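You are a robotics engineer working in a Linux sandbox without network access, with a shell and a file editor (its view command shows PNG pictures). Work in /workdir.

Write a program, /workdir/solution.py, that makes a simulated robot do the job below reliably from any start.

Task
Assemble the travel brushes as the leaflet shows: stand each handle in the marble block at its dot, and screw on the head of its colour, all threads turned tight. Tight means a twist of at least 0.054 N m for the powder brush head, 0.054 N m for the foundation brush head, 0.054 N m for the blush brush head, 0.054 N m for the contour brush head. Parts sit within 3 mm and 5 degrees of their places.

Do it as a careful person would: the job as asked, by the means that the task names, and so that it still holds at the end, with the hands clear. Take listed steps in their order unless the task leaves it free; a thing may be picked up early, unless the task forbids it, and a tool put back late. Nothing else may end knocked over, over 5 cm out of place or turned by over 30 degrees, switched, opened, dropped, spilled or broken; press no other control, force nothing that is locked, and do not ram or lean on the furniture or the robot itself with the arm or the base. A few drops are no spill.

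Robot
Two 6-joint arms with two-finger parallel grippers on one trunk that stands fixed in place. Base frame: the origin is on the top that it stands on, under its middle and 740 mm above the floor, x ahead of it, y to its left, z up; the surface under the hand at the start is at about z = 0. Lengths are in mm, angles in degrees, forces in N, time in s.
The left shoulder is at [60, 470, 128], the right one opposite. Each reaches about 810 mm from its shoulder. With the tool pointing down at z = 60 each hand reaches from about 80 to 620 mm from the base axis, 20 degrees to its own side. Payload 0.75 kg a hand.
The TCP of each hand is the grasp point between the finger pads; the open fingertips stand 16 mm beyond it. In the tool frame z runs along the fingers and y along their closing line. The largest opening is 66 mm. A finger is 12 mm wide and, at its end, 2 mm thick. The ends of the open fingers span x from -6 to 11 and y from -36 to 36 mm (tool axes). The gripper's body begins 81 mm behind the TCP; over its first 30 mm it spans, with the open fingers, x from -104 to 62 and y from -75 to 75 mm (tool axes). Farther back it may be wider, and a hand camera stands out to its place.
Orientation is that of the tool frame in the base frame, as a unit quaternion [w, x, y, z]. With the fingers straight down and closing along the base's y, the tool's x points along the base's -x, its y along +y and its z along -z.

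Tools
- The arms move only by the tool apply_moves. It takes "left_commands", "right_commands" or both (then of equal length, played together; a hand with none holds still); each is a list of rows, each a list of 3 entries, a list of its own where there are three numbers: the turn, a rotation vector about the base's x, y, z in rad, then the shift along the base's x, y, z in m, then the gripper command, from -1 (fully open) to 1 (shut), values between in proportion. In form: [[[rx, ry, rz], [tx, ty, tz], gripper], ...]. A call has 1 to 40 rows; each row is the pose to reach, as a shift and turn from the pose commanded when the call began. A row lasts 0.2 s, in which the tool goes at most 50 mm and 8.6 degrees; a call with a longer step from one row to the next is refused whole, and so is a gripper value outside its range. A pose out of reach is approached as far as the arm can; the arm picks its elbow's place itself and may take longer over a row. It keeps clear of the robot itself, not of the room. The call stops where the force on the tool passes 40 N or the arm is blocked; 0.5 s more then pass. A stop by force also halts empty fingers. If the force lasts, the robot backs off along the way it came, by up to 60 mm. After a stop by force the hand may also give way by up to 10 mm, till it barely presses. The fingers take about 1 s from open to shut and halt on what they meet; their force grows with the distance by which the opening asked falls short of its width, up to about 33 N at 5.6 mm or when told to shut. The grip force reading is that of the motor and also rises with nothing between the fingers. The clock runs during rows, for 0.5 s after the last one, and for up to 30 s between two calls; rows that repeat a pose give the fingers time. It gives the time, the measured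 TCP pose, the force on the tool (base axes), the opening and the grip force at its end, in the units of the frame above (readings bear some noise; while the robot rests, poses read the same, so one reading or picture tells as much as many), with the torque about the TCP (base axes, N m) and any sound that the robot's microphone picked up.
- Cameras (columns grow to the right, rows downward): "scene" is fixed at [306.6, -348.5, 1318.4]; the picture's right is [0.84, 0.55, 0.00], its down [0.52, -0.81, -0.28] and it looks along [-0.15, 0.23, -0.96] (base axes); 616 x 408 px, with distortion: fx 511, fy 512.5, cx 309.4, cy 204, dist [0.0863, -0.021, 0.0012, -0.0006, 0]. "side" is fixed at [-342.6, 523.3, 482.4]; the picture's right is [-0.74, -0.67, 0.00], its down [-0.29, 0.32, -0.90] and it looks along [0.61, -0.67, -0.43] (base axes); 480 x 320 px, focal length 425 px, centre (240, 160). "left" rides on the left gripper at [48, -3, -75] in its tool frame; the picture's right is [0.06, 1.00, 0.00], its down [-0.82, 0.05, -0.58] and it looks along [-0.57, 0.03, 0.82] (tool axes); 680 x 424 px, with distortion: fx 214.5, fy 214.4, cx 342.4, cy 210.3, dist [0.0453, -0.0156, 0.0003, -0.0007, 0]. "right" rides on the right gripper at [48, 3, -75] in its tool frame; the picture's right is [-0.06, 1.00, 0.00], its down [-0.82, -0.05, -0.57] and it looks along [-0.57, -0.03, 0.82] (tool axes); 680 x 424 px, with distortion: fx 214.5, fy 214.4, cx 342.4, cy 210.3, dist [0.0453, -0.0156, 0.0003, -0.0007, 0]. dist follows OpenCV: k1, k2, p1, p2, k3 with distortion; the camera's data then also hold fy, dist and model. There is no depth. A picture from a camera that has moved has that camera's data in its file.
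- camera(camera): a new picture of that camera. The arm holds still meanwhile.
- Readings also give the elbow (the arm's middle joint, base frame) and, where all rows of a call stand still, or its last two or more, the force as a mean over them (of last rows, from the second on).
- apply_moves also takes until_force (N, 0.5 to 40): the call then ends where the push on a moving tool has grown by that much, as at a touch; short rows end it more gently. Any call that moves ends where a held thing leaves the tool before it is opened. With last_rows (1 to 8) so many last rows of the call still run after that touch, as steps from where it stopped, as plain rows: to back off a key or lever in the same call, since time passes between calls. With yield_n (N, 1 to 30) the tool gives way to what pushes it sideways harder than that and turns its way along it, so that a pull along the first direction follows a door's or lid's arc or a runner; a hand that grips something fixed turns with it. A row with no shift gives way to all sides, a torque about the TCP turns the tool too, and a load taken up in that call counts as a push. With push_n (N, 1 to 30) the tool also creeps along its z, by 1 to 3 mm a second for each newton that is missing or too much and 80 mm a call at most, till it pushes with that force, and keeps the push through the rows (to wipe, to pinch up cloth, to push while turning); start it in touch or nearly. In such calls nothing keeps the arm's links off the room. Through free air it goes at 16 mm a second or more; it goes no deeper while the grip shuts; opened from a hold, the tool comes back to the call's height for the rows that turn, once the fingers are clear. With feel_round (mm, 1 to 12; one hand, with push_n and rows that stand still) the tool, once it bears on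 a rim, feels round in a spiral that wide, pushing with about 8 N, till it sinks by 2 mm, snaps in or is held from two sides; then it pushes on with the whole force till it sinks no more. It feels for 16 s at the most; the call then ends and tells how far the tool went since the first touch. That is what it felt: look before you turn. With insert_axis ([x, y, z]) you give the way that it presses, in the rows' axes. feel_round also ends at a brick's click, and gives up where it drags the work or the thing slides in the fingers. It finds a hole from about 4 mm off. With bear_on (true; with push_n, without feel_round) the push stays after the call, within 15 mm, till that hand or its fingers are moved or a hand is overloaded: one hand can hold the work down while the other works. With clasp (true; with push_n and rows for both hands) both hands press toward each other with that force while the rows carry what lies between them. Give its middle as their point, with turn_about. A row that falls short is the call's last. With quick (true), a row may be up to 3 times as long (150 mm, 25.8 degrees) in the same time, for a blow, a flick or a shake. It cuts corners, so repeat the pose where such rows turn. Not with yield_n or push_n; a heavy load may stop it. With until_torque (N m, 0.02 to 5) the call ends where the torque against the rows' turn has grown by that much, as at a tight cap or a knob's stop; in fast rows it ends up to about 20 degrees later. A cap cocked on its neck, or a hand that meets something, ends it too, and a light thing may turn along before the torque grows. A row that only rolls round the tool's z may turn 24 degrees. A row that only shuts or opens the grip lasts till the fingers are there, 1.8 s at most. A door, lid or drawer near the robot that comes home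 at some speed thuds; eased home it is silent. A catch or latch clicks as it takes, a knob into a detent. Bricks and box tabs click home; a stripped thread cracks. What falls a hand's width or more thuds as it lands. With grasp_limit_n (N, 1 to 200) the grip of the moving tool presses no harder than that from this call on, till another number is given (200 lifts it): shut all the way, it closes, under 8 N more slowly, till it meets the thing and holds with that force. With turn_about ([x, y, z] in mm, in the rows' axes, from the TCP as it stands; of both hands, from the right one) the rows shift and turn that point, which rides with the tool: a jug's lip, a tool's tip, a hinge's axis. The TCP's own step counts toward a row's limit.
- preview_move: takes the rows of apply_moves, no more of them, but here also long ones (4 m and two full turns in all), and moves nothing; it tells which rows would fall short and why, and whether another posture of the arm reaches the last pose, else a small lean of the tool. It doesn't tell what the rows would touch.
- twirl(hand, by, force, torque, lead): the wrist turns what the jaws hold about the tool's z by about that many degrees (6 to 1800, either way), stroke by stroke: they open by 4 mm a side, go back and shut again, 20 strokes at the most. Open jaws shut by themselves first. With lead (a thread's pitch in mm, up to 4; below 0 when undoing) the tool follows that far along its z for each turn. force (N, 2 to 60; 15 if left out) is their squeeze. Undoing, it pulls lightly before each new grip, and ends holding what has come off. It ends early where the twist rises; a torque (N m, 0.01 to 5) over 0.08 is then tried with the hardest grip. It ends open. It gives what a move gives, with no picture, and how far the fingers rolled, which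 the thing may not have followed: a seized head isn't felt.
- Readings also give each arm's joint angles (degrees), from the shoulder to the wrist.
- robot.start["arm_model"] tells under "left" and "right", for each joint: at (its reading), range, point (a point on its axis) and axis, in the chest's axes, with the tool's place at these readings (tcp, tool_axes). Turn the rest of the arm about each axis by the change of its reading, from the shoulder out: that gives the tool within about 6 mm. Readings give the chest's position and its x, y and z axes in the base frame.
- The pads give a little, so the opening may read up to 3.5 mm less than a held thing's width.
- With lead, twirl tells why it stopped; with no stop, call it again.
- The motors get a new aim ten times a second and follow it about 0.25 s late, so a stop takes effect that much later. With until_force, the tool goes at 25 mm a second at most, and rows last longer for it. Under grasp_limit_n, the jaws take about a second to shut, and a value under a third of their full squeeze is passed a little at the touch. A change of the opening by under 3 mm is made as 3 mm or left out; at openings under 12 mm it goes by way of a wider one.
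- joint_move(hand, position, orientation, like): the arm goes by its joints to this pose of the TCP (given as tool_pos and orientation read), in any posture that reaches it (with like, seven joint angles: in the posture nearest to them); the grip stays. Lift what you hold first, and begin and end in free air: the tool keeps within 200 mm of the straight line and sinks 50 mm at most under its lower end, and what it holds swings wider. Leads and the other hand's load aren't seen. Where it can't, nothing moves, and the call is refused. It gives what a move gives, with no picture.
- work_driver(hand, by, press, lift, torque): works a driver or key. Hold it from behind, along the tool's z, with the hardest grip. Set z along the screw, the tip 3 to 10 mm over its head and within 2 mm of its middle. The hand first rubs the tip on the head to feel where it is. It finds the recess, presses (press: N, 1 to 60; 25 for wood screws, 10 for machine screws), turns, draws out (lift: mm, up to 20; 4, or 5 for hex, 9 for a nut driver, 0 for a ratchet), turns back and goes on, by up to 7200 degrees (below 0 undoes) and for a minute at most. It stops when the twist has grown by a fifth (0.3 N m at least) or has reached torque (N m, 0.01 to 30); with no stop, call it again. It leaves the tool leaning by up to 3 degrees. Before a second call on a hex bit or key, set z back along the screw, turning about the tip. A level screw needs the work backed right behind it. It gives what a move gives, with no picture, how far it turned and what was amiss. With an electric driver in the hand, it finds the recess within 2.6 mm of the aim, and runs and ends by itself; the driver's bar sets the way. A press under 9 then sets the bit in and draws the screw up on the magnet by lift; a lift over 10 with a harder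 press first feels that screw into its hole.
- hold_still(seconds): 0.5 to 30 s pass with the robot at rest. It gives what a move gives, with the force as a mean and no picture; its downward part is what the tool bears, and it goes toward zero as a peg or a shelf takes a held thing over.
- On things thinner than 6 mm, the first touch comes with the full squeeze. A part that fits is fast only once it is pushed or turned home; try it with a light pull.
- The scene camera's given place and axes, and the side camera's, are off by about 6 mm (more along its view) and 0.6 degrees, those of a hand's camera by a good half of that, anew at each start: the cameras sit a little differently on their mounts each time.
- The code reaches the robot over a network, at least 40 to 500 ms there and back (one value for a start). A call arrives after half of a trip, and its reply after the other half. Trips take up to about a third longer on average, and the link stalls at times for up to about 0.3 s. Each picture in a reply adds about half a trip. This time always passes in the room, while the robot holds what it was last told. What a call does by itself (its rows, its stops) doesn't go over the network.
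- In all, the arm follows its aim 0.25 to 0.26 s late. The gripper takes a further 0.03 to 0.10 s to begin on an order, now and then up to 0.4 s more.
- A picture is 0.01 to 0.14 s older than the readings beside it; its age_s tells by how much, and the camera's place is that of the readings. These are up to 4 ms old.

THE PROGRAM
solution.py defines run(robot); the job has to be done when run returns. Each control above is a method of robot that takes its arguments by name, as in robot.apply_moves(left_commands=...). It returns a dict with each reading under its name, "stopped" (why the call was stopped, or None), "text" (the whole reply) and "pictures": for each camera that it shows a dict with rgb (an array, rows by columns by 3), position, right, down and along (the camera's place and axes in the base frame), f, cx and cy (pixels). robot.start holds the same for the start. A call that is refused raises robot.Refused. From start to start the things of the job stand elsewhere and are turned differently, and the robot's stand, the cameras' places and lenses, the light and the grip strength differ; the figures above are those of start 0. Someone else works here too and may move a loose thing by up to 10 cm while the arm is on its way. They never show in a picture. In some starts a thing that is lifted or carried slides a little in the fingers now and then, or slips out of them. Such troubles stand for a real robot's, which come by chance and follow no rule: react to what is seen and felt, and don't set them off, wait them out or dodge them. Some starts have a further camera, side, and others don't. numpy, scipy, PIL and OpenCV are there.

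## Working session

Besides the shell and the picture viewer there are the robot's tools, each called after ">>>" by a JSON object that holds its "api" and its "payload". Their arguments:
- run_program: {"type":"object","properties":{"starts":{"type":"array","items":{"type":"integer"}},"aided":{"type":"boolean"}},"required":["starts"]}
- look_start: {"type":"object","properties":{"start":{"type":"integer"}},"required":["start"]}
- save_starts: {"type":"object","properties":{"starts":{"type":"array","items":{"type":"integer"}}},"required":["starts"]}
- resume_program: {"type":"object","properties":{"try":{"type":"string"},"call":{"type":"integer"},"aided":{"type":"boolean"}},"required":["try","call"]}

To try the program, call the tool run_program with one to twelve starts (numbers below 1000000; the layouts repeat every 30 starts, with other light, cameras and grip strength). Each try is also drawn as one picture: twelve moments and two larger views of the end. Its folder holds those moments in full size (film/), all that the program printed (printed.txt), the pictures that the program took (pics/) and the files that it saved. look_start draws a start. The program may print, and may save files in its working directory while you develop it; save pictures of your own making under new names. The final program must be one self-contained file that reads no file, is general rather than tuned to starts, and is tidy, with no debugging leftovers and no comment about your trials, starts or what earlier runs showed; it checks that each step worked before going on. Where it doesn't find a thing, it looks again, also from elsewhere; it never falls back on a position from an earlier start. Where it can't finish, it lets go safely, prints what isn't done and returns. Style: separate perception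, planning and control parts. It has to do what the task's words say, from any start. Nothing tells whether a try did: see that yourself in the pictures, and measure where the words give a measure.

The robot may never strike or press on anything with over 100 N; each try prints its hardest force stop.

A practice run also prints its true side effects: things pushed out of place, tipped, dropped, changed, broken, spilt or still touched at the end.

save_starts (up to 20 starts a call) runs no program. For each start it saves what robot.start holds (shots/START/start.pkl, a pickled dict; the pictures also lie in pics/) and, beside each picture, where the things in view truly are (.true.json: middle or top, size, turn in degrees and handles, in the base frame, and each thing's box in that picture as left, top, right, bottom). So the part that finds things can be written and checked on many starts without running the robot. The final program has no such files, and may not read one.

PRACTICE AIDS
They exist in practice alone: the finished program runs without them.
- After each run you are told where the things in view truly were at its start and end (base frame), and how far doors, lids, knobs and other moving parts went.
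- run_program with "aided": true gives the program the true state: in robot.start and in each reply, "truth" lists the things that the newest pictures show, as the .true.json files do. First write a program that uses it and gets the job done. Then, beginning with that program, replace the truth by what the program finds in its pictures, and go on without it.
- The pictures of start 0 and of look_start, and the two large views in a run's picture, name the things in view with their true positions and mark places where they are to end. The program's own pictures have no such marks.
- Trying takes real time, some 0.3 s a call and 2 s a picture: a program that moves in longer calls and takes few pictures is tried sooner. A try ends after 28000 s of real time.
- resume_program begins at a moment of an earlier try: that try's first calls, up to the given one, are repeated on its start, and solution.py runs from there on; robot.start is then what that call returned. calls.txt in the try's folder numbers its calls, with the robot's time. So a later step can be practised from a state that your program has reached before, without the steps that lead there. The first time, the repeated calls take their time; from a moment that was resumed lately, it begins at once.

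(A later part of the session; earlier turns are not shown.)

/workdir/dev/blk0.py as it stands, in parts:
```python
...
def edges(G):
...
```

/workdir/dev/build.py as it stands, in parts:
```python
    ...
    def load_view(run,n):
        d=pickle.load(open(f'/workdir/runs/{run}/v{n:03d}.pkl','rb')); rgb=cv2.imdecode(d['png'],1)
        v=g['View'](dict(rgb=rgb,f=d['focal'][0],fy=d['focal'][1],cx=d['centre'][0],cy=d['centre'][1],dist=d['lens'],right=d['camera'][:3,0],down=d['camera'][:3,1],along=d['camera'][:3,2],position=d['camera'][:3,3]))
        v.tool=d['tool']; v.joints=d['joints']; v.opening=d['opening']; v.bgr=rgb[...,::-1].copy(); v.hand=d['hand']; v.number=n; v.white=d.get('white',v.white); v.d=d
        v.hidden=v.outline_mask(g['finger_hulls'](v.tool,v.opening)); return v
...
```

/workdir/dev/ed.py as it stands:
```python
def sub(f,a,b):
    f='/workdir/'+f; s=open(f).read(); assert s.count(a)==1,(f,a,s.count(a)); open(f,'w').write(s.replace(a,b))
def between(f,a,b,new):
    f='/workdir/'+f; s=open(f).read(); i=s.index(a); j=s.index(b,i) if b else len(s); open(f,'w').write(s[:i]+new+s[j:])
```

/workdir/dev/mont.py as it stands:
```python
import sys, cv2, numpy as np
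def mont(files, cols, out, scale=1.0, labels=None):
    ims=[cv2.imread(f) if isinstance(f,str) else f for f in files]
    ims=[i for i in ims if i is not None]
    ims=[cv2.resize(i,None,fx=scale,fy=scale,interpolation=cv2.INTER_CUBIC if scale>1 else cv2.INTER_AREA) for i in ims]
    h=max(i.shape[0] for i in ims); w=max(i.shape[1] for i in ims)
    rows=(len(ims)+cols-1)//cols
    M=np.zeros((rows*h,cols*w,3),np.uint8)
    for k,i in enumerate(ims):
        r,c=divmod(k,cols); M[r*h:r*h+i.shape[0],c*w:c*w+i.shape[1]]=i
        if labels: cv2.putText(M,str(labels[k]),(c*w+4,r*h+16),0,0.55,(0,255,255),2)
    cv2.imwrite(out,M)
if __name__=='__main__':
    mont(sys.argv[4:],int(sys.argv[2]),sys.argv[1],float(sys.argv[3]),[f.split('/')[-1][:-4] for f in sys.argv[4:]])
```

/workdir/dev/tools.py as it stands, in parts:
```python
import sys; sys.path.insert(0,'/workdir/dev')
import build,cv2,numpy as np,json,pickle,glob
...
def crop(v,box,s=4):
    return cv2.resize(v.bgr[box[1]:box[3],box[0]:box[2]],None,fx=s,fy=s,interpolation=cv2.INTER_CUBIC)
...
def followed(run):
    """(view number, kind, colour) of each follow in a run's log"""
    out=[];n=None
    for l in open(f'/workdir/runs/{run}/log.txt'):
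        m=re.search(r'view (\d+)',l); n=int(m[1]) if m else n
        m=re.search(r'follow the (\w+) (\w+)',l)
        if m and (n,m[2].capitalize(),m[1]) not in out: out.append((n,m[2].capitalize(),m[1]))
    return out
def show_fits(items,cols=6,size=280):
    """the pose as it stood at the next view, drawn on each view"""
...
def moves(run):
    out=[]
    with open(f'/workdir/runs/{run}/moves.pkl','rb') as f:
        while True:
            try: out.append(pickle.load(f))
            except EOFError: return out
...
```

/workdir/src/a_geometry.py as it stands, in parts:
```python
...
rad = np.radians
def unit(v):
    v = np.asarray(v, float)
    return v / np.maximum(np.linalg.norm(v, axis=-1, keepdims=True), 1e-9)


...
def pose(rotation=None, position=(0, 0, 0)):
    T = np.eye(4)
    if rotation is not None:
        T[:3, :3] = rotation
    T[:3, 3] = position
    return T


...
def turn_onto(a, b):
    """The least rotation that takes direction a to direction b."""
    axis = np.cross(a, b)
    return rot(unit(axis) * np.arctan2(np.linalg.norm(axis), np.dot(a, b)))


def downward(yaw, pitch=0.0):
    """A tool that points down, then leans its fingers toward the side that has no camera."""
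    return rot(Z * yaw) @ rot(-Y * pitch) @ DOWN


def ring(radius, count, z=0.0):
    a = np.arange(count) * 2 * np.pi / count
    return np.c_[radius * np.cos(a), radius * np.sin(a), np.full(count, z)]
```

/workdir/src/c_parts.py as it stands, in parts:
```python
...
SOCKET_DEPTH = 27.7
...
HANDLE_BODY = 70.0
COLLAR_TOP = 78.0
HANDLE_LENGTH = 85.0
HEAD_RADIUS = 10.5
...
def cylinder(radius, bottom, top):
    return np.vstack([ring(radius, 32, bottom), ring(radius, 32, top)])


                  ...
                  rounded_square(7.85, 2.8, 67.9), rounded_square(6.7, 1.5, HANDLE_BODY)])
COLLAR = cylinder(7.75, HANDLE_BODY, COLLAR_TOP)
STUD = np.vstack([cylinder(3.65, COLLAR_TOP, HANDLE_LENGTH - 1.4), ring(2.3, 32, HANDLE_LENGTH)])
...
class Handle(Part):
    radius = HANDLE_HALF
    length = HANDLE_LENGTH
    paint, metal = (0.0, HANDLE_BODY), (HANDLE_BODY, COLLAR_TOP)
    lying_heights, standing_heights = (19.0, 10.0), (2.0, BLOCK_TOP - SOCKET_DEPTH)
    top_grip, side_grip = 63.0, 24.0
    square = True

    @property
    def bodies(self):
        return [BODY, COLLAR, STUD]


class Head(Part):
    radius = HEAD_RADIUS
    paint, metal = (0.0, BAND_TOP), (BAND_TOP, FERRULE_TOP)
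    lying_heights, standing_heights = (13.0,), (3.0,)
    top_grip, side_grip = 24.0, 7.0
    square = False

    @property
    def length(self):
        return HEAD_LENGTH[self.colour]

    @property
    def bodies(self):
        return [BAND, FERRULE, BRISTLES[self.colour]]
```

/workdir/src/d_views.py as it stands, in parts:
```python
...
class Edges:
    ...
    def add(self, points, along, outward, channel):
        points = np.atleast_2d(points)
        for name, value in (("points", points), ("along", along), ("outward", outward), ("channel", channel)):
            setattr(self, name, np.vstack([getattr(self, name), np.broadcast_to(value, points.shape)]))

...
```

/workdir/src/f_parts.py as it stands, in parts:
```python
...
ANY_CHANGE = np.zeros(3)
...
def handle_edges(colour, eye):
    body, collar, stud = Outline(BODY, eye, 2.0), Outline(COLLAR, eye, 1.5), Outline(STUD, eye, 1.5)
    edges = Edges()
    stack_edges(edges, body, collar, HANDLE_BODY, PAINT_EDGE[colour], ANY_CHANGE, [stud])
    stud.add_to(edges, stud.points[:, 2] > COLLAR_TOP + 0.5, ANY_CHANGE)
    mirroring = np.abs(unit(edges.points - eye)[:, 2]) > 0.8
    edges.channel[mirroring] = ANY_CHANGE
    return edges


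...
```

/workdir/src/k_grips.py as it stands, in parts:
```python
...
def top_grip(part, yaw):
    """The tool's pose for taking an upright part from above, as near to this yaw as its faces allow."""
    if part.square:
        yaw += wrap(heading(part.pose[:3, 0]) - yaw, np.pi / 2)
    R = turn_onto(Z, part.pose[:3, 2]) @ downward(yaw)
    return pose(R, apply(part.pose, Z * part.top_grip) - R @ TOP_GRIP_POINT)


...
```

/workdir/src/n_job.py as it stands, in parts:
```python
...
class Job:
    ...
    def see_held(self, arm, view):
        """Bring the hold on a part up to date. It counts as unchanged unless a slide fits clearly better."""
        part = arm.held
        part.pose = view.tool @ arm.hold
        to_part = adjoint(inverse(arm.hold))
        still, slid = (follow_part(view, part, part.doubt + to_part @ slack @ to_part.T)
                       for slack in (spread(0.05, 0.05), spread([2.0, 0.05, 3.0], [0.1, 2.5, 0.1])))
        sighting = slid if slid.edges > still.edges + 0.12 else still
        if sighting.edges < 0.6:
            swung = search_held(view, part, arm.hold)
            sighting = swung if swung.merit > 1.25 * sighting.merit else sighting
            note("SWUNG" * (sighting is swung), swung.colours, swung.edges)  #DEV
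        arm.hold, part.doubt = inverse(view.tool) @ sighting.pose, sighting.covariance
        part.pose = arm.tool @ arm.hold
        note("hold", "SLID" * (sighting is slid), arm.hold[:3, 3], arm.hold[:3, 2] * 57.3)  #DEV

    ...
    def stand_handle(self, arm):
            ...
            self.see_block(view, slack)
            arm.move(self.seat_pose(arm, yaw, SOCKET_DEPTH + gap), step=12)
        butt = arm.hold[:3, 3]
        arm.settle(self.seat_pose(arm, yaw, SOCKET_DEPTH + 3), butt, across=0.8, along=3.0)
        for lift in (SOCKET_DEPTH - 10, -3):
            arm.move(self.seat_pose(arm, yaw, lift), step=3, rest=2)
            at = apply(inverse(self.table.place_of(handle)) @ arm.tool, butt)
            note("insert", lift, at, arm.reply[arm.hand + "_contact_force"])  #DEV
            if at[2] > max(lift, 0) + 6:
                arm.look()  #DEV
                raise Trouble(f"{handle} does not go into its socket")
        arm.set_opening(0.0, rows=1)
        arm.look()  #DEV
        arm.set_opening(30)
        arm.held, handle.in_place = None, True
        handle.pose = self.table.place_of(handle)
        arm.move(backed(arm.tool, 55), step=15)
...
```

```bash
cd /workdir; for s in 9 20 7; do echo "== $s"; sed -n '/CHECKPOINT bearings/,$p' runs/016_start$s/log.txt | grep -v "view\|route" | cut -c1-200 | tail -32; done
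```

```text
== 9
105  follow the teal handle 0.80/0.94 raw [-0.46  0.04 -0.17  0.04  0.61  0.06] at [241.03 -89.63 199.13] sd [1.45 0.12 0.49]
105  hold  [-20.71  -0.02  11.24] [57.29  0.22 -0.92]
109  follow the teal handle 0.88/0.77 raw [-1.74  1.49 -0.15  0.23 -0.34 -0.48] at [239.04 -91.24 198.8 ] sd [2.23 0.23 2.07]
112  follow the teal handle 0.89/0.69 raw [ 0.08 -0.18  0.75 -0.   -0.44 -0.26] at [239.23 -90.73 199.02] sd [1.2  0.2  1.35]
115  follow the teal handle 0.64/0.67 raw [-1.74 -0.05  2.4   0.18  0.11  0.01] at [239.29 -91.68 199.94] sd [0.61 0.19 0.93]
117  grip right 15.2
117  hold before centring [ 0.02 -0.18 63.64] [-0.   -0.01 -1.  ]
121  follow the teal handle 0.59/0.55 raw [-0.39  0.12  0.38  0.21  0.11 -0.01] at [238.73 -91.97 199.92] sd [0.53 0.2  0.88]
121  follow the teal handle 0.52/0.55 raw [-0.21  0.26 -1.52 -0.12  3.23  0.1 ] at [238.57 -92.55 199.42] sd [0.89 0.19 1.59]
121  SWUNG 0.69 0.6
121  hold  [-3.2   0.29 61.31] [  3.47  -0.12 -57.19]
130  follow the teal handle 0.89/0.73 raw [ 0.94  0.04 -1.26  0.21 -0.18 -0.  ] at [184.08 -36.6   81.08] sd [0.27 0.13 0.5 ]
130  follow the teal handle 0.79/0.67 raw [-2.57 -0.06 -1.77  0.13  2.81 -0.  ] at [185.23 -39.57  80.01] sd [0.76 0.14 1.55]
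130  hold  [-3.49  0.37 61.3 ] [  3.68  -0.25 -57.18]
130  block (160, 0.86, array([-0.44, -0.14, -0.18, -0.69,  0.11, -0.04]), array([213.32, -27.55,  35.82]))
133  follow the teal handle 0.04/0.70 raw [ 0.77 -0.06 -1.48  0.09  0.01  0.01] at [183.82 -36.78  49.56] sd [0.25 0.12 0.46]
133  follow the teal handle 0.90/0.71 raw [-2.66 -0.05 -1.76  0.06  2.83  0.01] at [184.86 -39.67  48.57] sd [0.74 0.14 1.53]
133  hold  [-3.6   0.37 61.41] [  3.69  -0.29 -57.18]
133  block (148, 0.84, array([ 0.24, -0.51,  0.18,  0.16, -0.  , -0.06]), array([213.72, -27.94,  36.01]))
138  insert 17.7 [ 0.71  1.2  19.65] [0.6, 1.2, 4.8]
141  insert -3 [0.99 0.55 7.12] [-1.6, -1.9, 14.8]
141  Traceback (most recent call last):
  File "solution.py", line 1669, in run
    try: run1(robot)
         ~~~~^^^^^^^
  File "solution.py", line 1676, in run1
    note('=====',c); job.take_lying(L,h); job.hand_over(L,R); job.stand_handle(R); job.park(R); checkpoint(job,c)
                                                              ~~~~~~~~~~~~~~~~^^^
  File "solution.py", line 1613, in stand_handle
    raise Trouble(f"{handle} does not go into its socket")
<run_path>.Trouble: the teal handle does not go into its socket

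== 20
70  grip left 15.0
70  hold before centring [-20.47   0.53   9.98] [1. 0. 0.]
71  follow the teal handle 0.81/0.99 raw [ 0.02 -0.14 -0.62 -0.26  0.81  0.11] at [208.55 281.17  54.47] sd [1.22 0.16 0.37]
71  follow the teal handle 0.81/0.95 raw [-0.02 -0.14 -0.61 -0.25  1.15  0.06] at [208.39 281.26  53.96] sd [1.54 0.16 0.48]
71  hold  [-20.9   -0.14   9.5 ] [57.29  0.24 -0.75]
86  follow the teal handle 0.77/0.94 raw [-0.61  0.03 -0.25  0.02  0.31 -0.03] at [240.5  -91.74 199.45] sd [0.98 0.12 0.31]
86  follow the teal handle 0.78/0.94 raw [-0.64  0.02 -0.21  0.02  0.52 -0.07] at [240.5  -92.09 199.35] sd [1.46 0.13 0.49]
86  hold  [-20.97  -0.13   9.67] [57.29  0.22 -1.04]
90  follow the teal handle 0.88/0.69 raw [-2.23  2.04 -1.01  0.24 -0.57 -0.52] at [238.25 -93.11 198.06] sd [2.23 0.29 2.11]
91  follow the teal handle 0.88/0.70 raw [-0.23 -0.31  0.49  0.09 -0.17  0.01] at [238.55 -93.19 198.36] sd [1.2  0.23 1.38]
92  follow the teal handle 0.71/0.80 raw [-0.31  0.05  1.36  0.09 -0.29  0.08] at [238.57 -92.8  198.45] sd [0.61 0.18 0.96]
94  Traceback (most recent call last):
  File "solution.py", line 1669, in run
    try: run1(robot)
         ~~~~^^^^^^^
  File "solution.py", line 1676, in run1
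    note('=====',c); job.take_lying(L,h); job.hand_over(L,R); job.stand_handle(R); job.park(R); checkpoint(job,c)
                                          ~~~~~~~~~~~~~^^^^^
  File "solution.py", line 1578, in hand_over
    self.take_upright(taker, part, rad(90) * SIDE[giver.hand], 44, [(15, 70), (3, 32)])
    ~~~~~~~~~~~~~~~~~^^^^^^^^^^^^^^^^^^^^^^^^^^^^^^^^^^^^^^^^^^^^^^^^^^^^^^^^^^^^^^^^^^
  File "solution.py", line 1568, in take_upright
    arm.settle(top_grip(part, yaw), across=0.7)
    ~~~~~~~~~~^^^^^^^^^^^^^^^^^^^^^^^^^^^^^^^^^
  File "solution.py", line 1414, in settle
    self.nudge(goal, point, sideways < 4.0 and abs(miss[2]) < along)
    ~~~~~~~~~~^^^^^^^^^^^^^^^^^^^^^^^^^^^^^^^^^^^^^^^^^^^^^^^^^^^^^^
  File "solution.py", line 1405, in nudge
    note("nudge", self.hand, "w" * wrist_only, miss[:3], self.miss(goal, point) * [1, 1, 1, 57.3, 57.3, 57.3], level=2)  #DEV
                             ~~~~^~~~~~~~~~~~
TypeError: can't multiply sequence by non-int of type 'numpy.bool'

== 7
112  follow the teal handle 0.85/0.63 raw [ 0.22  0.09 -0.45  0.06 -0.01  0.07] at [259.15 -28.74  45.96] sd [0.41 0.15 0.73]
112  follow the teal handle 0.85/0.63 raw [ 0.22  0.14 -0.42  0.1  -0.04  0.06] at [259.2  -28.95  45.54] sd [0.81 0.16 1.48]
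112  hold  [-0.52  0.26 64.16] [  0.19  -0.31 -57.3 ]
112  block (166, 0.94, array([-0.01,  0.42,  0.18,  0.09, -0.01,  0.01]), array([228.55, -31.6 ,  36.21]))
115  insert 17.7 [-0.17 -1.   19.24] [-0.6, 1.5, 5.4]
118  insert -3 [-0.49 -1.24  1.75] [-4.1, -9.7, 5.0]
122  block (163, 0.96, array([ 0.01, -0.27,  0.02,  0.1 , -0.03, -0.04]), array([228.51, -31.33,  36.24]))
122  follow the teal handle 0.00/0.50 raw [-0.27  1.21 -3.61  0.02  0.05 -0.96] at [259.49 -27.17   8.36] sd [0.33 0.32 0.49]
122  TRUE the teal handle [258.0, -24.0, 51.0] 7.0 0 [8.0, 93.0]
128  CHECKPOINT teal call 69
128  ===== pink
128  lean 0.0
136  follow the pink handle 0.99/0.94 raw [ 0.25  1.44  1.25 -0.69 -1.1  -0.01] at [167.94 180.68  19.17] sd [2.63 0.17 0.53]
138  follow the pink handle 1.00/0.88 raw [ 0.35 -0.11  0.29  0.06 -0.46 -0.06] at [168.17 180.8   19.33] sd [1.69 0.15 0.42]
140  Traceback (most recent call last):
  File "solution.py", line 1669, in run
    try: run1(robot)
         ~~~~^^^^^^^
  File "solution.py", line 1676, in run1
    note('=====',c); job.take_lying(L,h); job.hand_over(L,R); job.stand_handle(R); job.park(R); checkpoint(job,c)
                     ~~~~~~~~~~~~~~^^^^^
  File "solution.py", line 1553, in take_lying
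    arm.settle(side_grip(part, lean), across=1.2, along=1.5, tries=3)
    ~~~~~~~~~~^^^^^^^^^^^^^^^^^^^^^^^^^^^^^^^^^^^^^^^^^^^^^^^^^^^^^^^
  File "solution.py", line 1414, in settle
    self.nudge(goal, point, sideways < 4.0 and abs(miss[2]) < along)
    ~~~~~~~~~~^^^^^^^^^^^^^^^^^^^^^^^^^^^^^^^^^^^^^^^^^^^^^^^^^^^^^^
  File "solution.py", line 1405, in nudge
    note("nudge", self.hand, "w" * wrist_only, miss[:3], self.miss(goal, point) * [1, 1, 1, 57.3, 57.3, 57.3], level=2)  #DEV
                             ~~~~^~~~~~~~~~~~
TypeError: can't multiply sequence by non-int of type 'numpy.bool'
```

```bash
cd /workdir; python3 - <<'EOF'
import sys; sys.path.insert(0,'/workdir/dev')
from ed import *
sub('src/m_arm.py','"w" * wrist_only','"w" * int(wrist_only)')
from tools import *
print(followed('016_start9'))
show_fits([('016_start9',n) for n in range(18,24)],3,400)
EOF
grep -n "view" runs/016_start9/log.txt | tail -12
```

```text
[(13, 'Handle', 'teal'), (14, 'Handle', 'teal'), (15, 'Handle', 'teal'), (16, 'Handle', 'teal'), (17, 'Handle', 'teal'), (18, 'Handle', 'teal'), (19, 'Handle', 'teal'), (20, 'Handle', 'teal'), (21, 'Handle', 'teal'), (22, 'Handle', 'teal')]
44:66   view 12 right [200.47 -17.46 137.25] 65.9
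54:82   view 13 left [191.72 271.81  85.27] 65.9
56:85   view 14 left [189.63 270.29  57.76] 37.8
60:91   view 15 left [188.69 270.34  67.59] 14.8
65:105   view 16 left [241.   -78.36 220.03] 14.8
70:109   view 17 right [ 240.52 -157.9   278.4 ] 65.9
72:112   view 18 right [ 237.79 -123.88  265.08] 44.1
74:115   view 19 right [238.54 -92.26 263.14] 44.1
78:121   view 20 right [238.52 -92.26 263.49] 15.2
85:130   view 21 right [184.31 -36.51 142.48] 14.8
90:133   view 22 right [183.63 -36.15 111.07] 14.8
97:141   view 23 right [184.62 -37.16  76.55] 15.2Traceback (most recent call last):
  File "<stdin>", line 6, in <module>
  File "/workdir/dev/tools.py", line 40, in show_fits
    v=load_view(run,n); k,c=[f[1:] for f in followed(run) if f[0]==n][-1]
                            ~~~~~~~~~~~~~~~~~~~~~~~~~~~~~~~~~~~~~~~~~^^^^
IndexError: list index out of range
```

View /workdir/view/m.png

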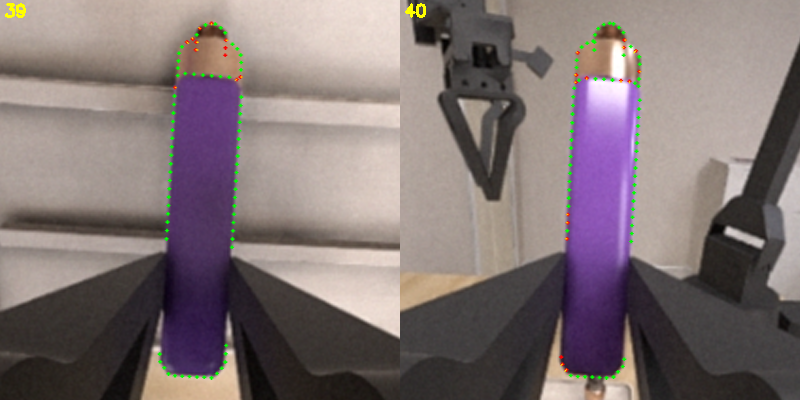

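```bash
cd /workdir; python3 - <<'EOF'
import sys; sys.path.insert(0,'/workdir/dev')
from tools import *
show_fits([('016_start9',n) for n in range(17,23)],3,440)
EOF
```

```text
(no output)
```

View /workdir/view/m.png

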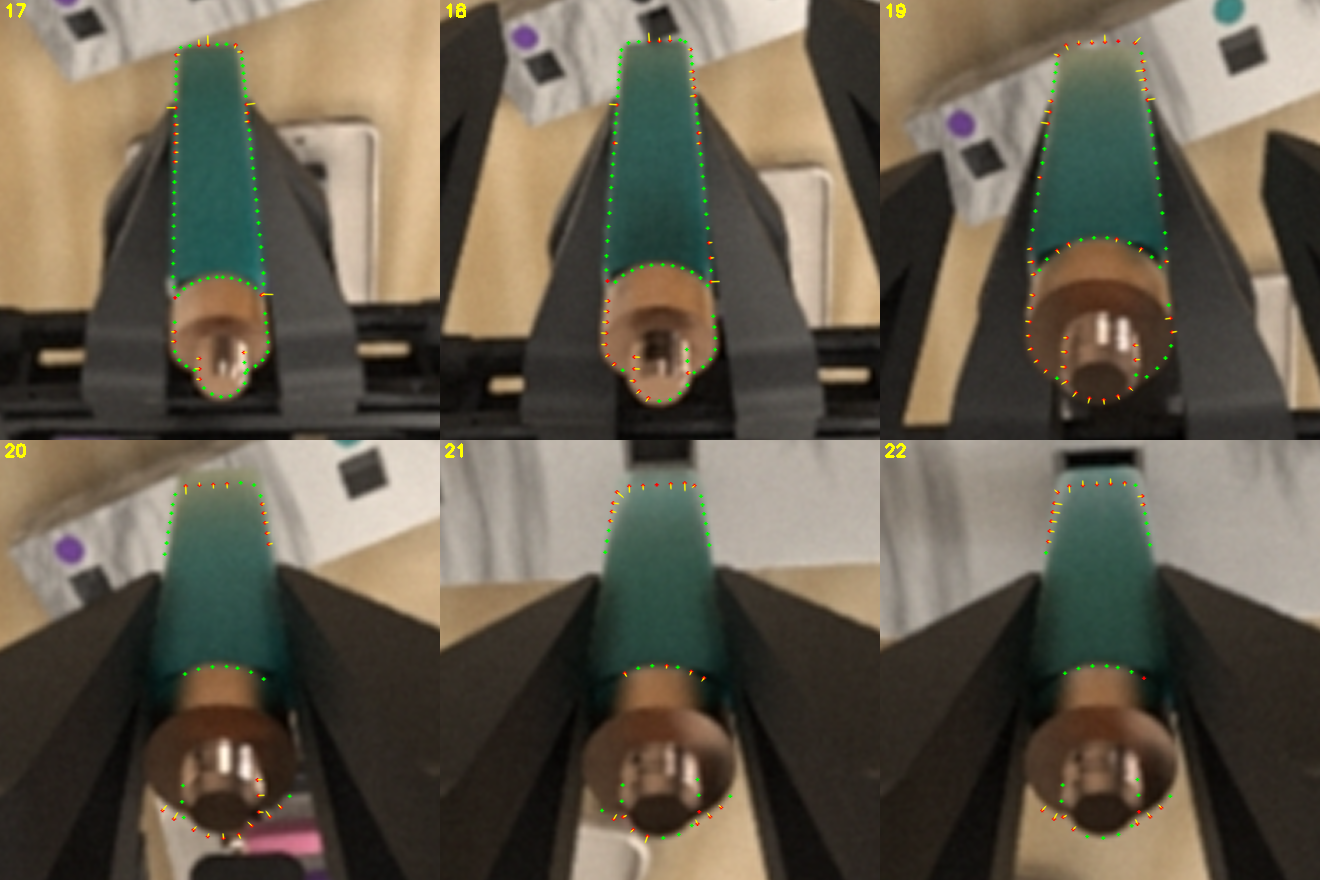

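```bash
cd /workdir; cat dev/shape.py; ls runs
```

```text
import sys; sys.path.insert(0,'/workdir/dev')
from tools import *
import re
from scipy.sparse import lil_matrix
names='half rc butt_in butt_h top_in top_h body collar_r collar_top stud_r tip_r tip_h'.split()
p0=np.array([8,2.5,2,2.5,1.2,2,70,7.9,78.3,3.75,2.8,1.])
def shape(p):
    h,rc,bi,bh,ti,th,b,cr,ct,sr,tr,tih=p
    return [np.vstack([rounded_square(h-bi,1.,0.),rounded_square(h,rc,bh),rounded_square(h,rc,b-th),rounded_square(h-ti,1.5,b)]),cylinder(cr,b,ct),np.vstack([cylinder(sr,ct,85-tih),ring(tr,32,85)])]
def edges_for(B,col,eye,p):
    g['BODY'],g['COLLAR'],g['STUD']=B; g['HANDLE_BODY'],g['COLLAR_TOP']=p[6],p[8]
    e=g['handle_edges'](col,eye)
    graze=np.abs(unit(e.points-eye)[:,2])>.8
    e.channel[graze]=0
    return e
obs=[]
for run in('010_start9','010_start20','010_start7'):
    log=open(f'runs/{run}/log.txt').read()
    for m in re.finditer(r'view (\d+) (\w+).*\n.*follow the (\w+) handle',log):
        v=load_view(run,int(m[1])); part=part_of(v,'Handle',m[3]); held='handle' in v.d['held']
        if v.hand=='right' and held: continue
        obs.append(dict(v=v,c=m[3],T=part.pose,key=(run,m[3],v.hand,held and m[1]),n=m[1]))
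print(len(obs))
p=p0.copy()
for it in range(3):
    B=shape(p)
    for o in obs:
        v=o['v']; f=fit_edges(v,lambda eye:edges_for(B,o['c'],eye,p),o['T'],spread(3,1),(6,4,3,2,2) if it==0 else (2,2)); o['T']=T=f.pose
        eye=eye_of(v,T); e=edges_for(B,o['c'],eye,p); px,nr,ins,fd=locate_edges(v,T,e,2)
        W=apply(T,e.points); d=((px-v.project(W))*nr).sum(1); out=e.outward@T[:3,:3].T
        gain=((v.project(W+.1*out)-v.project(W))*nr).sum(1)/.1
        o['W']=(W+out*(d/gain)[:,None])[fd]; o['cls']=np.argmin([np.abs(Outline(b,eye,9).depth_inside(e.points)) for b in B],0)[fd]; o['gain']=gain[fd]
    def res_o(o,B,x):
        T=o['T']@twist(x); P=apply(inverse(T),o['W']); eye=eye_of(o['v'],T)
        return np.choose(o['cls'],[Outline(b,eye,30).depth_inside(P) for b in B])*o['gain']/.4
    links=[(i,i+1) for i in range(len(obs)-1) if obs[i]['key']==obs[i+1]['key']]
    def res(x):
        B=shape(x[:12]); X_=x[12:].reshape(-1,6)
        r=[(x[:12]-p0)/1.]+[res_o(o,B,y) for o,y in zip(obs,X_)]+[np.r_[y[:3]/5,y[3:]/rad(2)] for y in X_]
        r+=[untwist(inverse(obs[i]['T']@twist(X_[i]))@obs[j]['T']@twist(X_[j]))/np.r_[[.35]*3,rad([.2]*3)] for i,j in links]
        return np.concatenate(r)
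    x=np.r_[p,np.zeros(6*len(obs))]; n=len(res(x)); S=lil_matrix((n,len(x))); S[:,:12]=1; r=12
    for i,o in enumerate(obs): S[r:r+len(o['W']),12+6*i:18+6*i]=1; r+=len(o['W'])
    for i in range(len(obs)): S[r:r+6,12+6*i:18+6*i]=1; r+=6
    for i,j in links: S[r:r+6,12+6*i:18+6*j]=1; r+=6
    from scipy.optimize._numdiff import approx_derivative,group_columns
    gr=group_columns(S); h=np.r_[[.03]*12,np.tile([.05]*3+[.001]*3,len(obs))]
    for k in range(4):
        r=res(x); J=approx_derivative(res,x,method='2-point',abs_step=h,sparsity=(S,gr)).toarray(); w=1/(1+r**2); w[:12]=1
        H=J.T@(J*w[:,None]); x=x-np.linalg.solve(H,J.T@(w*r))
    p=x[:12]
    for o,y in zip(obs,x[12:].reshape(-1,6)): o['T']=o['T']@twist(y)
    print(dict(zip(names,p.round(2).tolist())),np.median(np.abs(r))*.4)
print(np.sqrt(np.diag(np.linalg.inv(H)))[:12])
for o in obs:
    if o['v'].hand=='right': print(o['key'][:2],o['n'],o['T'][:3,3],o['T'][:3,2],apply(o['T'],Z*75))
003_start0
004_start0
005_start0
005_start21
005_start8
006_start7
007_start7
008_start0
009_start1
009_start11
009_start13
009_start17
009_start19
009_start20
009_start24
009_start28
009_start3
009_start6
010_start20
010_start7
010_start9
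011_start20
011_start7
011_start9
012_start20
012_start9
013_start20
014_start20
015_start20
016_start20
016_start7
016_start9
```

```bash
cd /workdir; cat > /tmp/e.py <<'EOF'
import sys; sys.path.insert(0,'/workdir/dev')
from ed import *
sub('src/c_parts.py',"    top_grip, side_grip = 63.0, 24.0\n","    top_grip, side_grip, top_lean = 61.0, 24.0, rad(20)\n")
sub('src/c_parts.py',"    top_grip, side_grip = 24.0, 7.0\n","    top_grip, side_grip, top_lean = 24.0, 7.0, 0.0\n")
sub('src/k_grips.py',"R = turn_onto(Z, part.pose[:3, 2]) @ downward(yaw)","R = turn_onto(Z, part.pose[:3, 2]) @ downward(yaw, part.top_lean)")
sub('src/f_parts.py',"    mirroring = np.abs(unit(edges.points - eye)","""    if unit(eye - Z * COLLAR_TOP)[2] > 0.4:
        rim = ring(1.0, 30)
        rim = rim[rim @ unit(eye * [1, 1, 0]) > 0.45]
        edges.add(rim * COLLAR_RADIUS + Z * COLLAR_TOP, np.cross(Z, rim), rim, ANY_CHANGE)
    mirroring = np.abs(unit(edges.points - eye)""")
sub('src/c_parts.py',"COLLAR = cylinder(7.75,","COLLAR = cylinder(COLLAR_RADIUS,")
sub('src/c_parts.py',"COLLAR_TOP = 78.0\n","COLLAR_RADIUS = 7.75\nCOLLAR_TOP = 78.0\n")
sub('src/n_job.py',"swung if swung.merit > 1.25 * sighting.merit else","swung if swung.edges > sighting.edges + 0.15 else")
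sub('src/n_job.py',"if at[2] > max(lift, 0) + 6:","if at[2] > SOCKET_DEPTH - 4:")
EOF
python3 /tmp/e.py; python3 dev/t_fake.py dev/exp4.py 9 7 20 2>&1 | grep -v left; python3 dev/build.py dev/exp4.py
```

```text
gap right the teal handle 11 [ 60.   0.  86.  10.  77. -31.]
gap right the pink handle 11 [ 60.   0.  86.  10.  77. -31.]
gap right the purple handle 11 [ 60.   0.  86.  10.  77. -31.]
gap right the teal head 11 [ 52.  -5. 138.   0.  47.  22.]
gap right the pink head 11 [ 28.  -3. 135.  -0.  48.  -2.]
gap right the purple head 11 [ 36. -14. 147.   0.  47.   6.]
9 sim 352 cpu 6
gap right the teal handle 9 [ 60.   0.  86.  10.  77. -31.]
gap right the pink handle 11 [ 60.   0.  86.  10.  77. -31.]
gap right the purple handle 11 [ 60.   0.  86.  10.  77. -31.]
gap right the teal head 12 [ 53.   0. 132.   0.  48.  23.]
gap right the pink head 11 [ 31.  -1. 133.   0.  48.   1.]
gap right the purple head 11 [ 41. -11. 144.   0.  47.  11.]
7 sim 365 cpu 7
gap right the teal handle 12 [ 60.   0.  86.  10.  77. -31.]
gap right the pink handle 12 [ 60.   0.  86.  10.  77. -31.]
gap right the purple handle 12 [ 60.   0.  86.  10.  77. -31.]
gap right the teal head 12 [ 57.  -1. 133.   0.  48.  27.]
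gap right the pink head 11 [ 35.  -0. 132.   0.  48.   5.]
gap right the purple head 11 [ 43. -11. 144.   0.  47.  13.]
20 sim 359 cpu 6
```

>>> {"api": "run_program", "payload": {"starts": [9,20,7], "aided": true}}

```text
start 9: the program ran to its end; ended at 226 s after 108 calls; force stops 0; side effects: br pink is still touched; picture: runs/017_start9/film.png
truly, at the start (base frame, mm): marble block middle [217.0, -24.0, 18.0], turned 20.0 degrees; pink brush handle middle [217.0, 183.0, 19.0], turned -86.0 degrees; teal brush handle middle [211.0, 273.0, 19.0], turned -86.0 degrees; black brush handle middle [220.0, 138.0, 19.0], turned -86.0 degrees; purple brush handle middle [214.0, 228.0, 19.0], turned -86.0 degrees; powder brush head middle [294.0, -343.0, 33.0], turned -83.0 degrees; foundation brush head middle [215.0, -272.0, 30.0], turned -83.0 degrees; blush brush head middle [285.0, -263.0, 29.0], turned -83.0 degrees; contour brush head middle [225.0, -351.0, 26.0], turned -83.0 degrees; brush head tray middle [255.0, -307.0, 6.0], turned -83.0 degrees; leaflet middle [503.0, -71.0, 133.0], turned -90.0 degrees; handle tray middle [217.0, 205.0, 6.0], turned -86.0 degrees; lilac pyjama shorts middle [289.0, 474.0, 34.0], its own corners (two of the hem, then the upper outer ends) [[279.0, 428.0, 1.0], [408.0, 437.0, 1.0], [407.0, 542.0, 5.0], [259.0, 567.0, 2.0]], the middle of its top edge [365.0, 494.0, 1.0], 18% lying open
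truly, at the end (base frame, mm): marble block middle [217.0, -24.0, 18.0], turned 20.0 degrees; pink brush handle middle [129.0, -52.0, 73.0], turned -160.0 degrees; teal brush handle middle [188.0, -35.0, 51.0], turned -160.0 degrees; black brush handle middle [220.0, 138.0, 19.0], turned -86.0 degrees; purple brush handle middle [214.0, 228.0, 19.0], turned -86.0 degrees; powder brush head middle [294.0, -343.0, 33.0], turned -83.0 degrees; foundation brush head middle [215.0, -272.0, 30.0], turned -83.0 degrees; blush brush head middle [285.0, -263.0, 29.0], turned -83.0 degrees; contour brush head middle [225.0, -351.0, 26.0], turned -83.0 degrees; lilac pyjama shorts middle [289.0, 474.0, 34.0], its own corners (two of the hem, then the upper outer ends) [[279.0, 428.0, 1.0], [408.0, 437.0, 1.0], [407.0, 542.0, 5.0], [259.0, 567.0, 2.0]], the middle of its top edge [365.0, 494.0, 1.0], 18% lying open; handle tray middle [217.0, 205.0, 6.0], turned -86.0 degrees; brush head tray middle [255.0, -307.0, 6.0], turned -83.0 degrees; leaflet middle [503.0, -71.0, 133.0], turned -90.0 degrees

start 20: the program ran to its end; ended at 174 s after 104 calls; force stops 0; side effects: br pink is still touched; picture: runs/017_start20/film.png
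truly, at the start (base frame, mm): marble block middle [209.0, -31.0, 18.0], turned 16.0 degrees; pink brush handle middle [197.0, 183.0, 19.0], turned -121.0 degrees; teal brush handle middle [243.0, 260.0, 19.0], turned -121.0 degrees; black brush handle middle [173.0, 144.0, 19.0], turned -121.0 degrees; purple brush handle middle [220.0, 221.0, 19.0], turned -121.0 degrees; powder brush head middle [291.0, -310.0, 33.0], turned -83.0 degrees; foundation brush head middle [211.0, -240.0, 30.0], turned -83.0 degrees; blush brush head middle [280.0, -231.0, 29.0], turned -83.0 degrees; contour brush head middle [221.0, -319.0, 26.0], turned -83.0 degrees; handle tray middle [210.0, 201.0, 6.0], turned -121.0 degrees; leaflet middle [476.0, -81.0, 133.0], turned -98.0 degrees; brush head tray middle [251.0, -275.0, 6.0], turned -83.0 degrees; lilac pyjama shorts middle [289.0, 474.0, 34.0], its own corners (two of the hem, then the upper outer ends) [[279.0, 428.0, 1.0], [408.0, 437.0, 1.0], [407.0, 541.0, 5.0], [259.0, 567.0, 2.0]], the middle of its top edge [365.0, 494.0, 1.0], 18% lying open
truly, at the end (base frame, mm): marble block middle [209.0, -31.0, 18.0], turned 16.0 degrees; pink brush handle middle [120.0, -52.0, 78.0], turned -164.0 degrees; teal brush handle middle [179.0, -40.0, 51.0], turned -164.0 degrees; black brush handle middle [173.0, 144.0, 19.0], turned -121.0 degrees; purple brush handle middle [220.0, 221.0, 19.0], turned -121.0 degrees; powder brush head middle [291.0, -310.0, 33.0], turned -83.0 degrees; foundation brush head middle [211.0, -240.0, 30.0], turned -83.0 degrees; blush brush head middle [280.0, -231.0, 29.0], turned -83.0 degrees; contour brush head middle [221.0, -319.0, 26.0], turned -83.0 degrees; lilac pyjama shorts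 middle [289.0, 474.0, 34.0], its own corners (two of the hem, then the upper outer ends) [[279.0, 428.0, 1.0], [408.0, 437.0, 1.0], [407.0, 541.0, 5.0], [259.0, 567.0, 2.0]], the middle of its top edge [365.0, 494.0, 1.0], 18% lying open; brush head tray middle [251.0, -275.0, 6.0], turned -83.0 degrees; handle tray middle [210.0, 201.0, 6.0], turned -121.0 degrees; leaflet middle [476.0, -81.0, 133.0], turned -98.0 degrees

start 7: the program ran to its end; ended at 187 s after 105 calls; force stops 0; side effects: br pink is still touched; picture: runs/017_start7/film.png
truly, at the start (base frame, mm): marble block middle [227.0, -28.0, 18.0], turned -174.0 degrees; pink brush handle middle [209.0, 185.0, 19.0], turned -86.0 degrees; teal brush handle middle [203.0, 275.0, 19.0], turned -86.0 degrees; black brush handle middle [212.0, 140.0, 19.0], turned -86.0 degrees; purple brush handle middle [206.0, 230.0, 19.0], turned -86.0 degrees; powder brush head middle [296.0, -328.0, 33.0], turned -94.0 degrees; foundation brush head middle [232.0, -244.0, 30.0], turned -94.0 degrees; blush brush head middle [301.0, -248.0, 29.0], turned -94.0 degrees; contour brush head middle [226.0, -324.0, 26.0], turned -94.0 degrees; leaflet middle [504.0, -28.0, 133.0], turned -101.0 degrees; brush head tray middle [264.0, -286.0, 6.0], turned -94.0 degrees; handle tray middle [209.0, 207.0, 6.0], turned -86.0 degrees; lilac pyjama shorts middle [289.0, 474.0, 34.0], its own corners (two of the hem, then the upper outer ends) [[279.0, 428.0, 1.0], [408.0, 437.0, 1.0], [407.0, 541.0, 5.0], [259.0, 567.0, 2.0]], the middle of its top edge [365.0, 494.0, 1.0], 18% lying open
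truly, at the end (base frame, mm): marble block middle [227.0, -28.0, 18.0], turned -174.0 degrees; pink brush handle middle [320.0, -14.0, 77.0], turned -174.0 degrees; teal brush handle middle [258.0, -24.0, 51.0], turned 6.0 degrees; black brush handle middle [212.0, 140.0, 19.0], turned -86.0 degrees; purple brush handle middle [206.0, 230.0, 19.0], turned -86.0 degrees; powder brush head middle [296.0, -328.0, 33.0], turned -94.0 degrees; foundation brush head middle [232.0, -244.0, 30.0], turned -94.0 degrees; blush brush head middle [301.0, -248.0, 29.0], turned -94.0 degrees; contour brush head middle [226.0, -324.0, 26.0], turned -94.0 degrees; leaflet middle [504.0, -28.0, 133.0], turned -101.0 degrees; lilac pyjama shorts middle [289.0, 474.0, 34.0], its own corners (two of the hem, then the upper outer ends) [[279.0, 428.0, 1.0], [408.0, 437.0, 1.0], [407.0, 541.0, 5.0], [259.0, 567.0, 2.0]], the middle of its top edge [365.0, 494.0, 1.0], 18% lying open; handle tray middle [209.0, 207.0, 6.0], turned -86.0 degrees; brush head tray middle [264.0, -286.0, 6.0], turned -94.0 degrees
```

```bash
cd /workdir; for s in 9 20 7; do echo "== $s"; sed -n '/CHECKPOINT bearings/,$p' runs/017_start$s/log.txt | grep -v "route\|^ \|Traceback" | cut -c1-170 | tail -19; grep -h "insert" runs/017_start$s/log.txt | head -2; done
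```

```text
== 9
208   view 32 right [240.52 -93.47 260.15] 15.2
208  follow the pink handle 0.84/0.42 raw [ 1.11 -0.03 -0.43 -0.08  0.01 -0.06] at [240.1  -92.16 198.66] sd [0.67 0.16 0.64]
208  follow the pink handle 0.85/0.74 raw [-0.54  0.17  2.69  0.08 -0.56 -0.01] at [239.97 -92.65 200.7 ] sd [1.22 0.16 1.18]
208  hold SLID [19.27  0.14 56.26] [-18.73  -0.08 -54.15]
216   view 33 right [125.01 -57.9  143.59] 15.2
216  follow the pink handle 0.85/0.67 raw [-0.65  0.01  0.69 -0.11 -0.05  0.04] at [125.21 -58.33  84.42] sd [0.94 0.14 0.91]
216  follow the pink handle 0.86/0.68 raw [-0.64  0.    0.69 -0.12 -0.06  0.03] at [125.27 -58.46  84.59] sd [1.23 0.14 1.2 ]
216  hold  [19.41  0.13 55.89] [-18.68  -0.   -54.17]
216  block (147, 0.88, array([-0.55,  0.06, -1.48, -0.24,  0.04, -0.  ]), array([214.  , -27.47,  35.32]))
219   view 34 right [125.46 -57.91 107.76] 15.2
219  follow the pink handle 0.90/0.79 raw [-0.09 -0.02  0.31 -0.05 -0.12 -0.  ] at [125.51 -58.73  48.73] sd [0.79 0.13 0.77]
219  follow the pink handle 0.92/0.79 raw [ 0.   -0.01  0.51 -0.05 -0.49  0.04] at [125.45 -58.59  48.94] sd [1.21 0.13 1.17]
219  hold  [19.35  0.11 55.77] [-18.57   0.03 -54.21]
219  block (128, 0.89, array([ 0.17, -0.91,  0.48,  0.23, -0.04, -0.05]), array([214.46, -28.26,  35.81]))
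223   nudge right w [1.36 0.75 1.09] [ 0.21  0.49  0.84 -0.16 -0.06  0.09]
225  insert 17.7 [ 1.66  4.18 26.55] [1.1, 2.8, 16.3]
225   view 35 right [126.86 -55.38  93.4 ] 14.8
<run_path>.Trouble: the pink handle does not go into its socket

142  insert 17.7 [ 0.01  1.92 20.54] [0.7, 3.0, 6.6]
145  insert -3 [ 1.95  3.   10.89] [-3.1, -10.7, 14.0]
== 20
161   view 32 right [241.63 -90.61 257.94] 15.0
161  follow the pink handle 0.84/0.78 raw [-0.22  0.18  1.02 -0.04 -0.2   0.05] at [241.24 -90.18 197.48] sd [0.69 0.17 0.65]
161  follow the pink handle 0.85/0.76 raw [-0.27  0.28  1.47  0.09 -0.81  0.01] at [241.14 -90.27 198.02] sd [1.21 0.18 1.16]
161  hold  [20.93  0.12 56.73] [-19.56   0.03 -53.86]
168   view 33 right [121.09 -54.68 142.88] 15.0
168  follow the pink handle 0.86/0.75 raw [-0.64 -0.03  0.8   0.01 -0.11 -0.05] at [121.35 -55.39  82.6 ] sd [0.63 0.14 0.6 ]
168  follow the pink handle 0.87/0.73 raw [-0.61 -0.03  1.01  0.   -0.44 -0.04] at [121.42 -55.72  83.21] sd [1.15 0.15 1.09]
168  hold  [20.9   0.07 56.55] [-19.46   0.04 -53.89]
168  block (141, 0.84, array([-0.14, -0.06, -0.8 , -0.21,  0.26,  0.09]), array([205.21, -34.16,  35.36]))
170   view 34 right [117.76 -54.67 111.11] 15.0
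170  follow the pink handle 0.90/0.84 raw [-0.46  0.02  0.62  0.03 -0.1  -0.  ] at [118.1  -55.9   50.96] sd [0.58 0.13 0.55]
170  follow the pink handle 0.92/0.89 raw [-0.38  0.03  0.95  0.04 -0.65 -0.06] at [118.1  -55.96  51.48] sd [1.12 0.14 1.07]
170  hold  [20.85  0.07 56.43] [-19.37   0.02 -53.93]
170  block (133, 0.88, array([ 0.33, -0.2 ,  0.59,  0.19, -0.14, -0.06]), array([205.58, -34.26,  35.95]))
172   nudge right w [1.59 2.52 1.45] [-0.12  0.08  0.56  0.31 -0.16  0.08]
174  insert 17.7 [ 1.69  3.83 27.13] [0.5, 1.0, 16.6]
174   view 35 right [116.22 -53.23  95.19] 15.0
<run_path>.Trouble: the pink handle does not go into its socket

111  insert 17.7 [ 1.01  0.79 19.62] [1.0, 2.6, 8.0]
113  insert -3 [1.18 0.87 2.21] [0.7, 1.9, 9.7]
== 7
171  hold before centring [21.43  0.21 57.72] [-0.34 -0.   -0.94]
174   view 32 right [239.69 -94.71 262.04] 15.0
174  follow the pink handle 0.79/0.68 raw [ 0.83  0.15 -1.14  0.13 -0.26 -0.15] at [239.56 -95.9  200.19] sd [0.68 0.17 0.65]
174  follow the pink handle 0.79/0.69 raw [ 0.8   0.18 -0.95  0.17 -0.55 -0.11] at [239.57 -95.17 199.59] sd [1.2  0.17 1.16]
174  hold  [21.53  0.18 58.  ] [-19.35  -0.12 -53.93]
181   view 33 right [320.35 -23.28 144.57] 15.0
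181  follow the pink handle 0.90/0.72 raw [ 0.93  0.   -0.89  0.05 -0.09 -0.04] at [319.85 -22.44  82.58] sd [0.61 0.14 0.59]
181  follow the pink handle 0.89/0.75 raw [ 0.86  0.03 -0.65  0.05 -0.35 -0.02] at [319.78 -21.9   82.23] sd [1.15 0.15 1.14]
181  hold  [21.42  0.2  58.18] [-19.28  -0.15 -53.96]
181  block (139, 0.92, array([-0.08,  0.87, -0.66,  2.09,  0.25, -0.09]), array([227.71, -30.98,  35.93]))
183   view 34 right [321.17 -19.65 111.12] 15.0
183  follow the pink handle 0.89/0.75 raw [ 0.71  0.03 -0.61  0.09 -0.12 -0.01] at [321.29 -20.69  49.07] sd [0.56 0.13 0.55]
183  follow the pink handle 0.90/0.78 raw [ 0.72  0.08 -0.34  0.13 -0.52  0.01] at [321.21 -20.17  48.85] sd [1.14 0.14 1.12]
183  hold  [21.3   0.25 58.29] [-19.19  -0.21 -53.99]
183  block (105, 0.86, array([ 0.4 ,  0.06, -0.23, -0.63, -0.1 ,  0.1 ]), array([227.32, -31.09,  35.7 ]))
186  insert 17.7 [-1.55 -3.45 27.91] [3.2, 4.1, 15.4]
186   view 35 right [320.64 -17.5   97.83] 15.0
<run_path>.Trouble: the pink handle does not go into its socket

120  insert 17.7 [ 0.36 -0.31 18.86] [1.8, 4.1, 4.6]
122  insert -3 [-0.07 -0.68  0.92] [1.6, 5.5, 10.2]
```

```bash
cd /workdir; python3 - <<'EOF'
import sys; sys.path.insert(0,'/workdir/dev')
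from tools import *
ims=[]
for s in (9,20,7):
    run=f'017_start{s}'
    for m in moves(run)[-3:]:
        print(s,m['kind'],m['count'],'want',np.degrees(m['path'][-1]-m['before']),'err',np.degrees(m['reached']-m['path'][-1]),'lag',np.degrees(m['aim']-m['reached']),m['load'][1:3])
    print(np.degrees(m['reached']))
for n in (34,35):
  for s in (9,20,7):
    ims.append(crop(load_view(f'017_start{s}',n),(270,100,410,240),3))
mont(ims,3,'/workdir/view/m.png',1,[34]*3+[35]*3)
EOF
```

```text
9 follow 1 want [-0.11  0.72  1.18  0.21 -1.93 -0.16] err [ 0.09 -0.08 -0.17 -0.24 -0.02  0.25] lag [-0.19 -0.18  0.1   0.34 -0.17 -0.38] [5.83 3.87]
9 wrist 1 want [ 0.    0.    0.   -0.1   0.34  0.1 ] err [-0.04  0.01  0.08  0.08 -0.22 -0.2 ] lag [-0.15 -0.19  0.03  0.1   0.39 -0.01] [5.83 3.86]
9 follow 5 want [-0.06  1.19  1.38  0.76 -2.42 -0.92] err [-0.07 -0.84 -0.45  0.48  0.06 -0.48] lag [ 0.05  0.57  0.39 -0.37 -0.26  0.36] [5.84 3.84]
[ 74.72   6.83 110.23  19.02  46.14 -44.4 ]
20 follow 2 want [ 0.22  0.64  1.65  0.53 -2.21 -0.52] err [-0.19  0.14 -0.59 -0.18  0.39  0.07] lag [ 0.3  -0.41  0.52  0.28 -0.59 -0.2 ] [5.89 3.91]
20 wrist 1 want [ 0.    0.    0.    0.39  0.61 -0.33] err [ 0.02 -0.03  0.3   0.06 -0.49 -0.14] lag [ 0.28 -0.38  0.22  0.22  0.24 -0.06] [5.87 3.9 ]
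20 follow 5 want [ 0.17  1.    1.59  0.21 -2.87 -0.29] err [-0.1  -0.69 -0.88  0.16  0.68  0.01] lag [ 0.17  0.41  0.81 -0.08 -0.88 -0.12] [5.89 3.88]
[ 80.14   6.93 110.09  10.08  42.37 -33.98]
7 follow 3 want [ 0.88  3.07  1.4  -1.44 -3.11  0.18] err [-0.07 -0.28  0.16 -0.05 -0.25  0.05] lag [ 0.17 -0.2  -0.25 -0.02  0.06  0.08] [7.89 4.11]
7 follow 1 want [-0.12  0.44  1.55  0.86 -1.82 -1.12] err [ 0.06 -0.03 -0.24 -0.29  0.27  0.38] lag [-0.16 -0.45  0.16  0.4  -0.47 -0.51] [7.9  4.08]
7 follow 5 want [-0.06  0.8   1.58  0.63 -2.32 -1.02] err [ 0.04 -0.66 -0.76  0.09  0.43  0.51] lag [-0.07  0.18  0.68  0.01 -0.62 -0.64] [7.9  4.08]
[ 55.32  25.13  81.91  16.19  57.3  -44.95]
```

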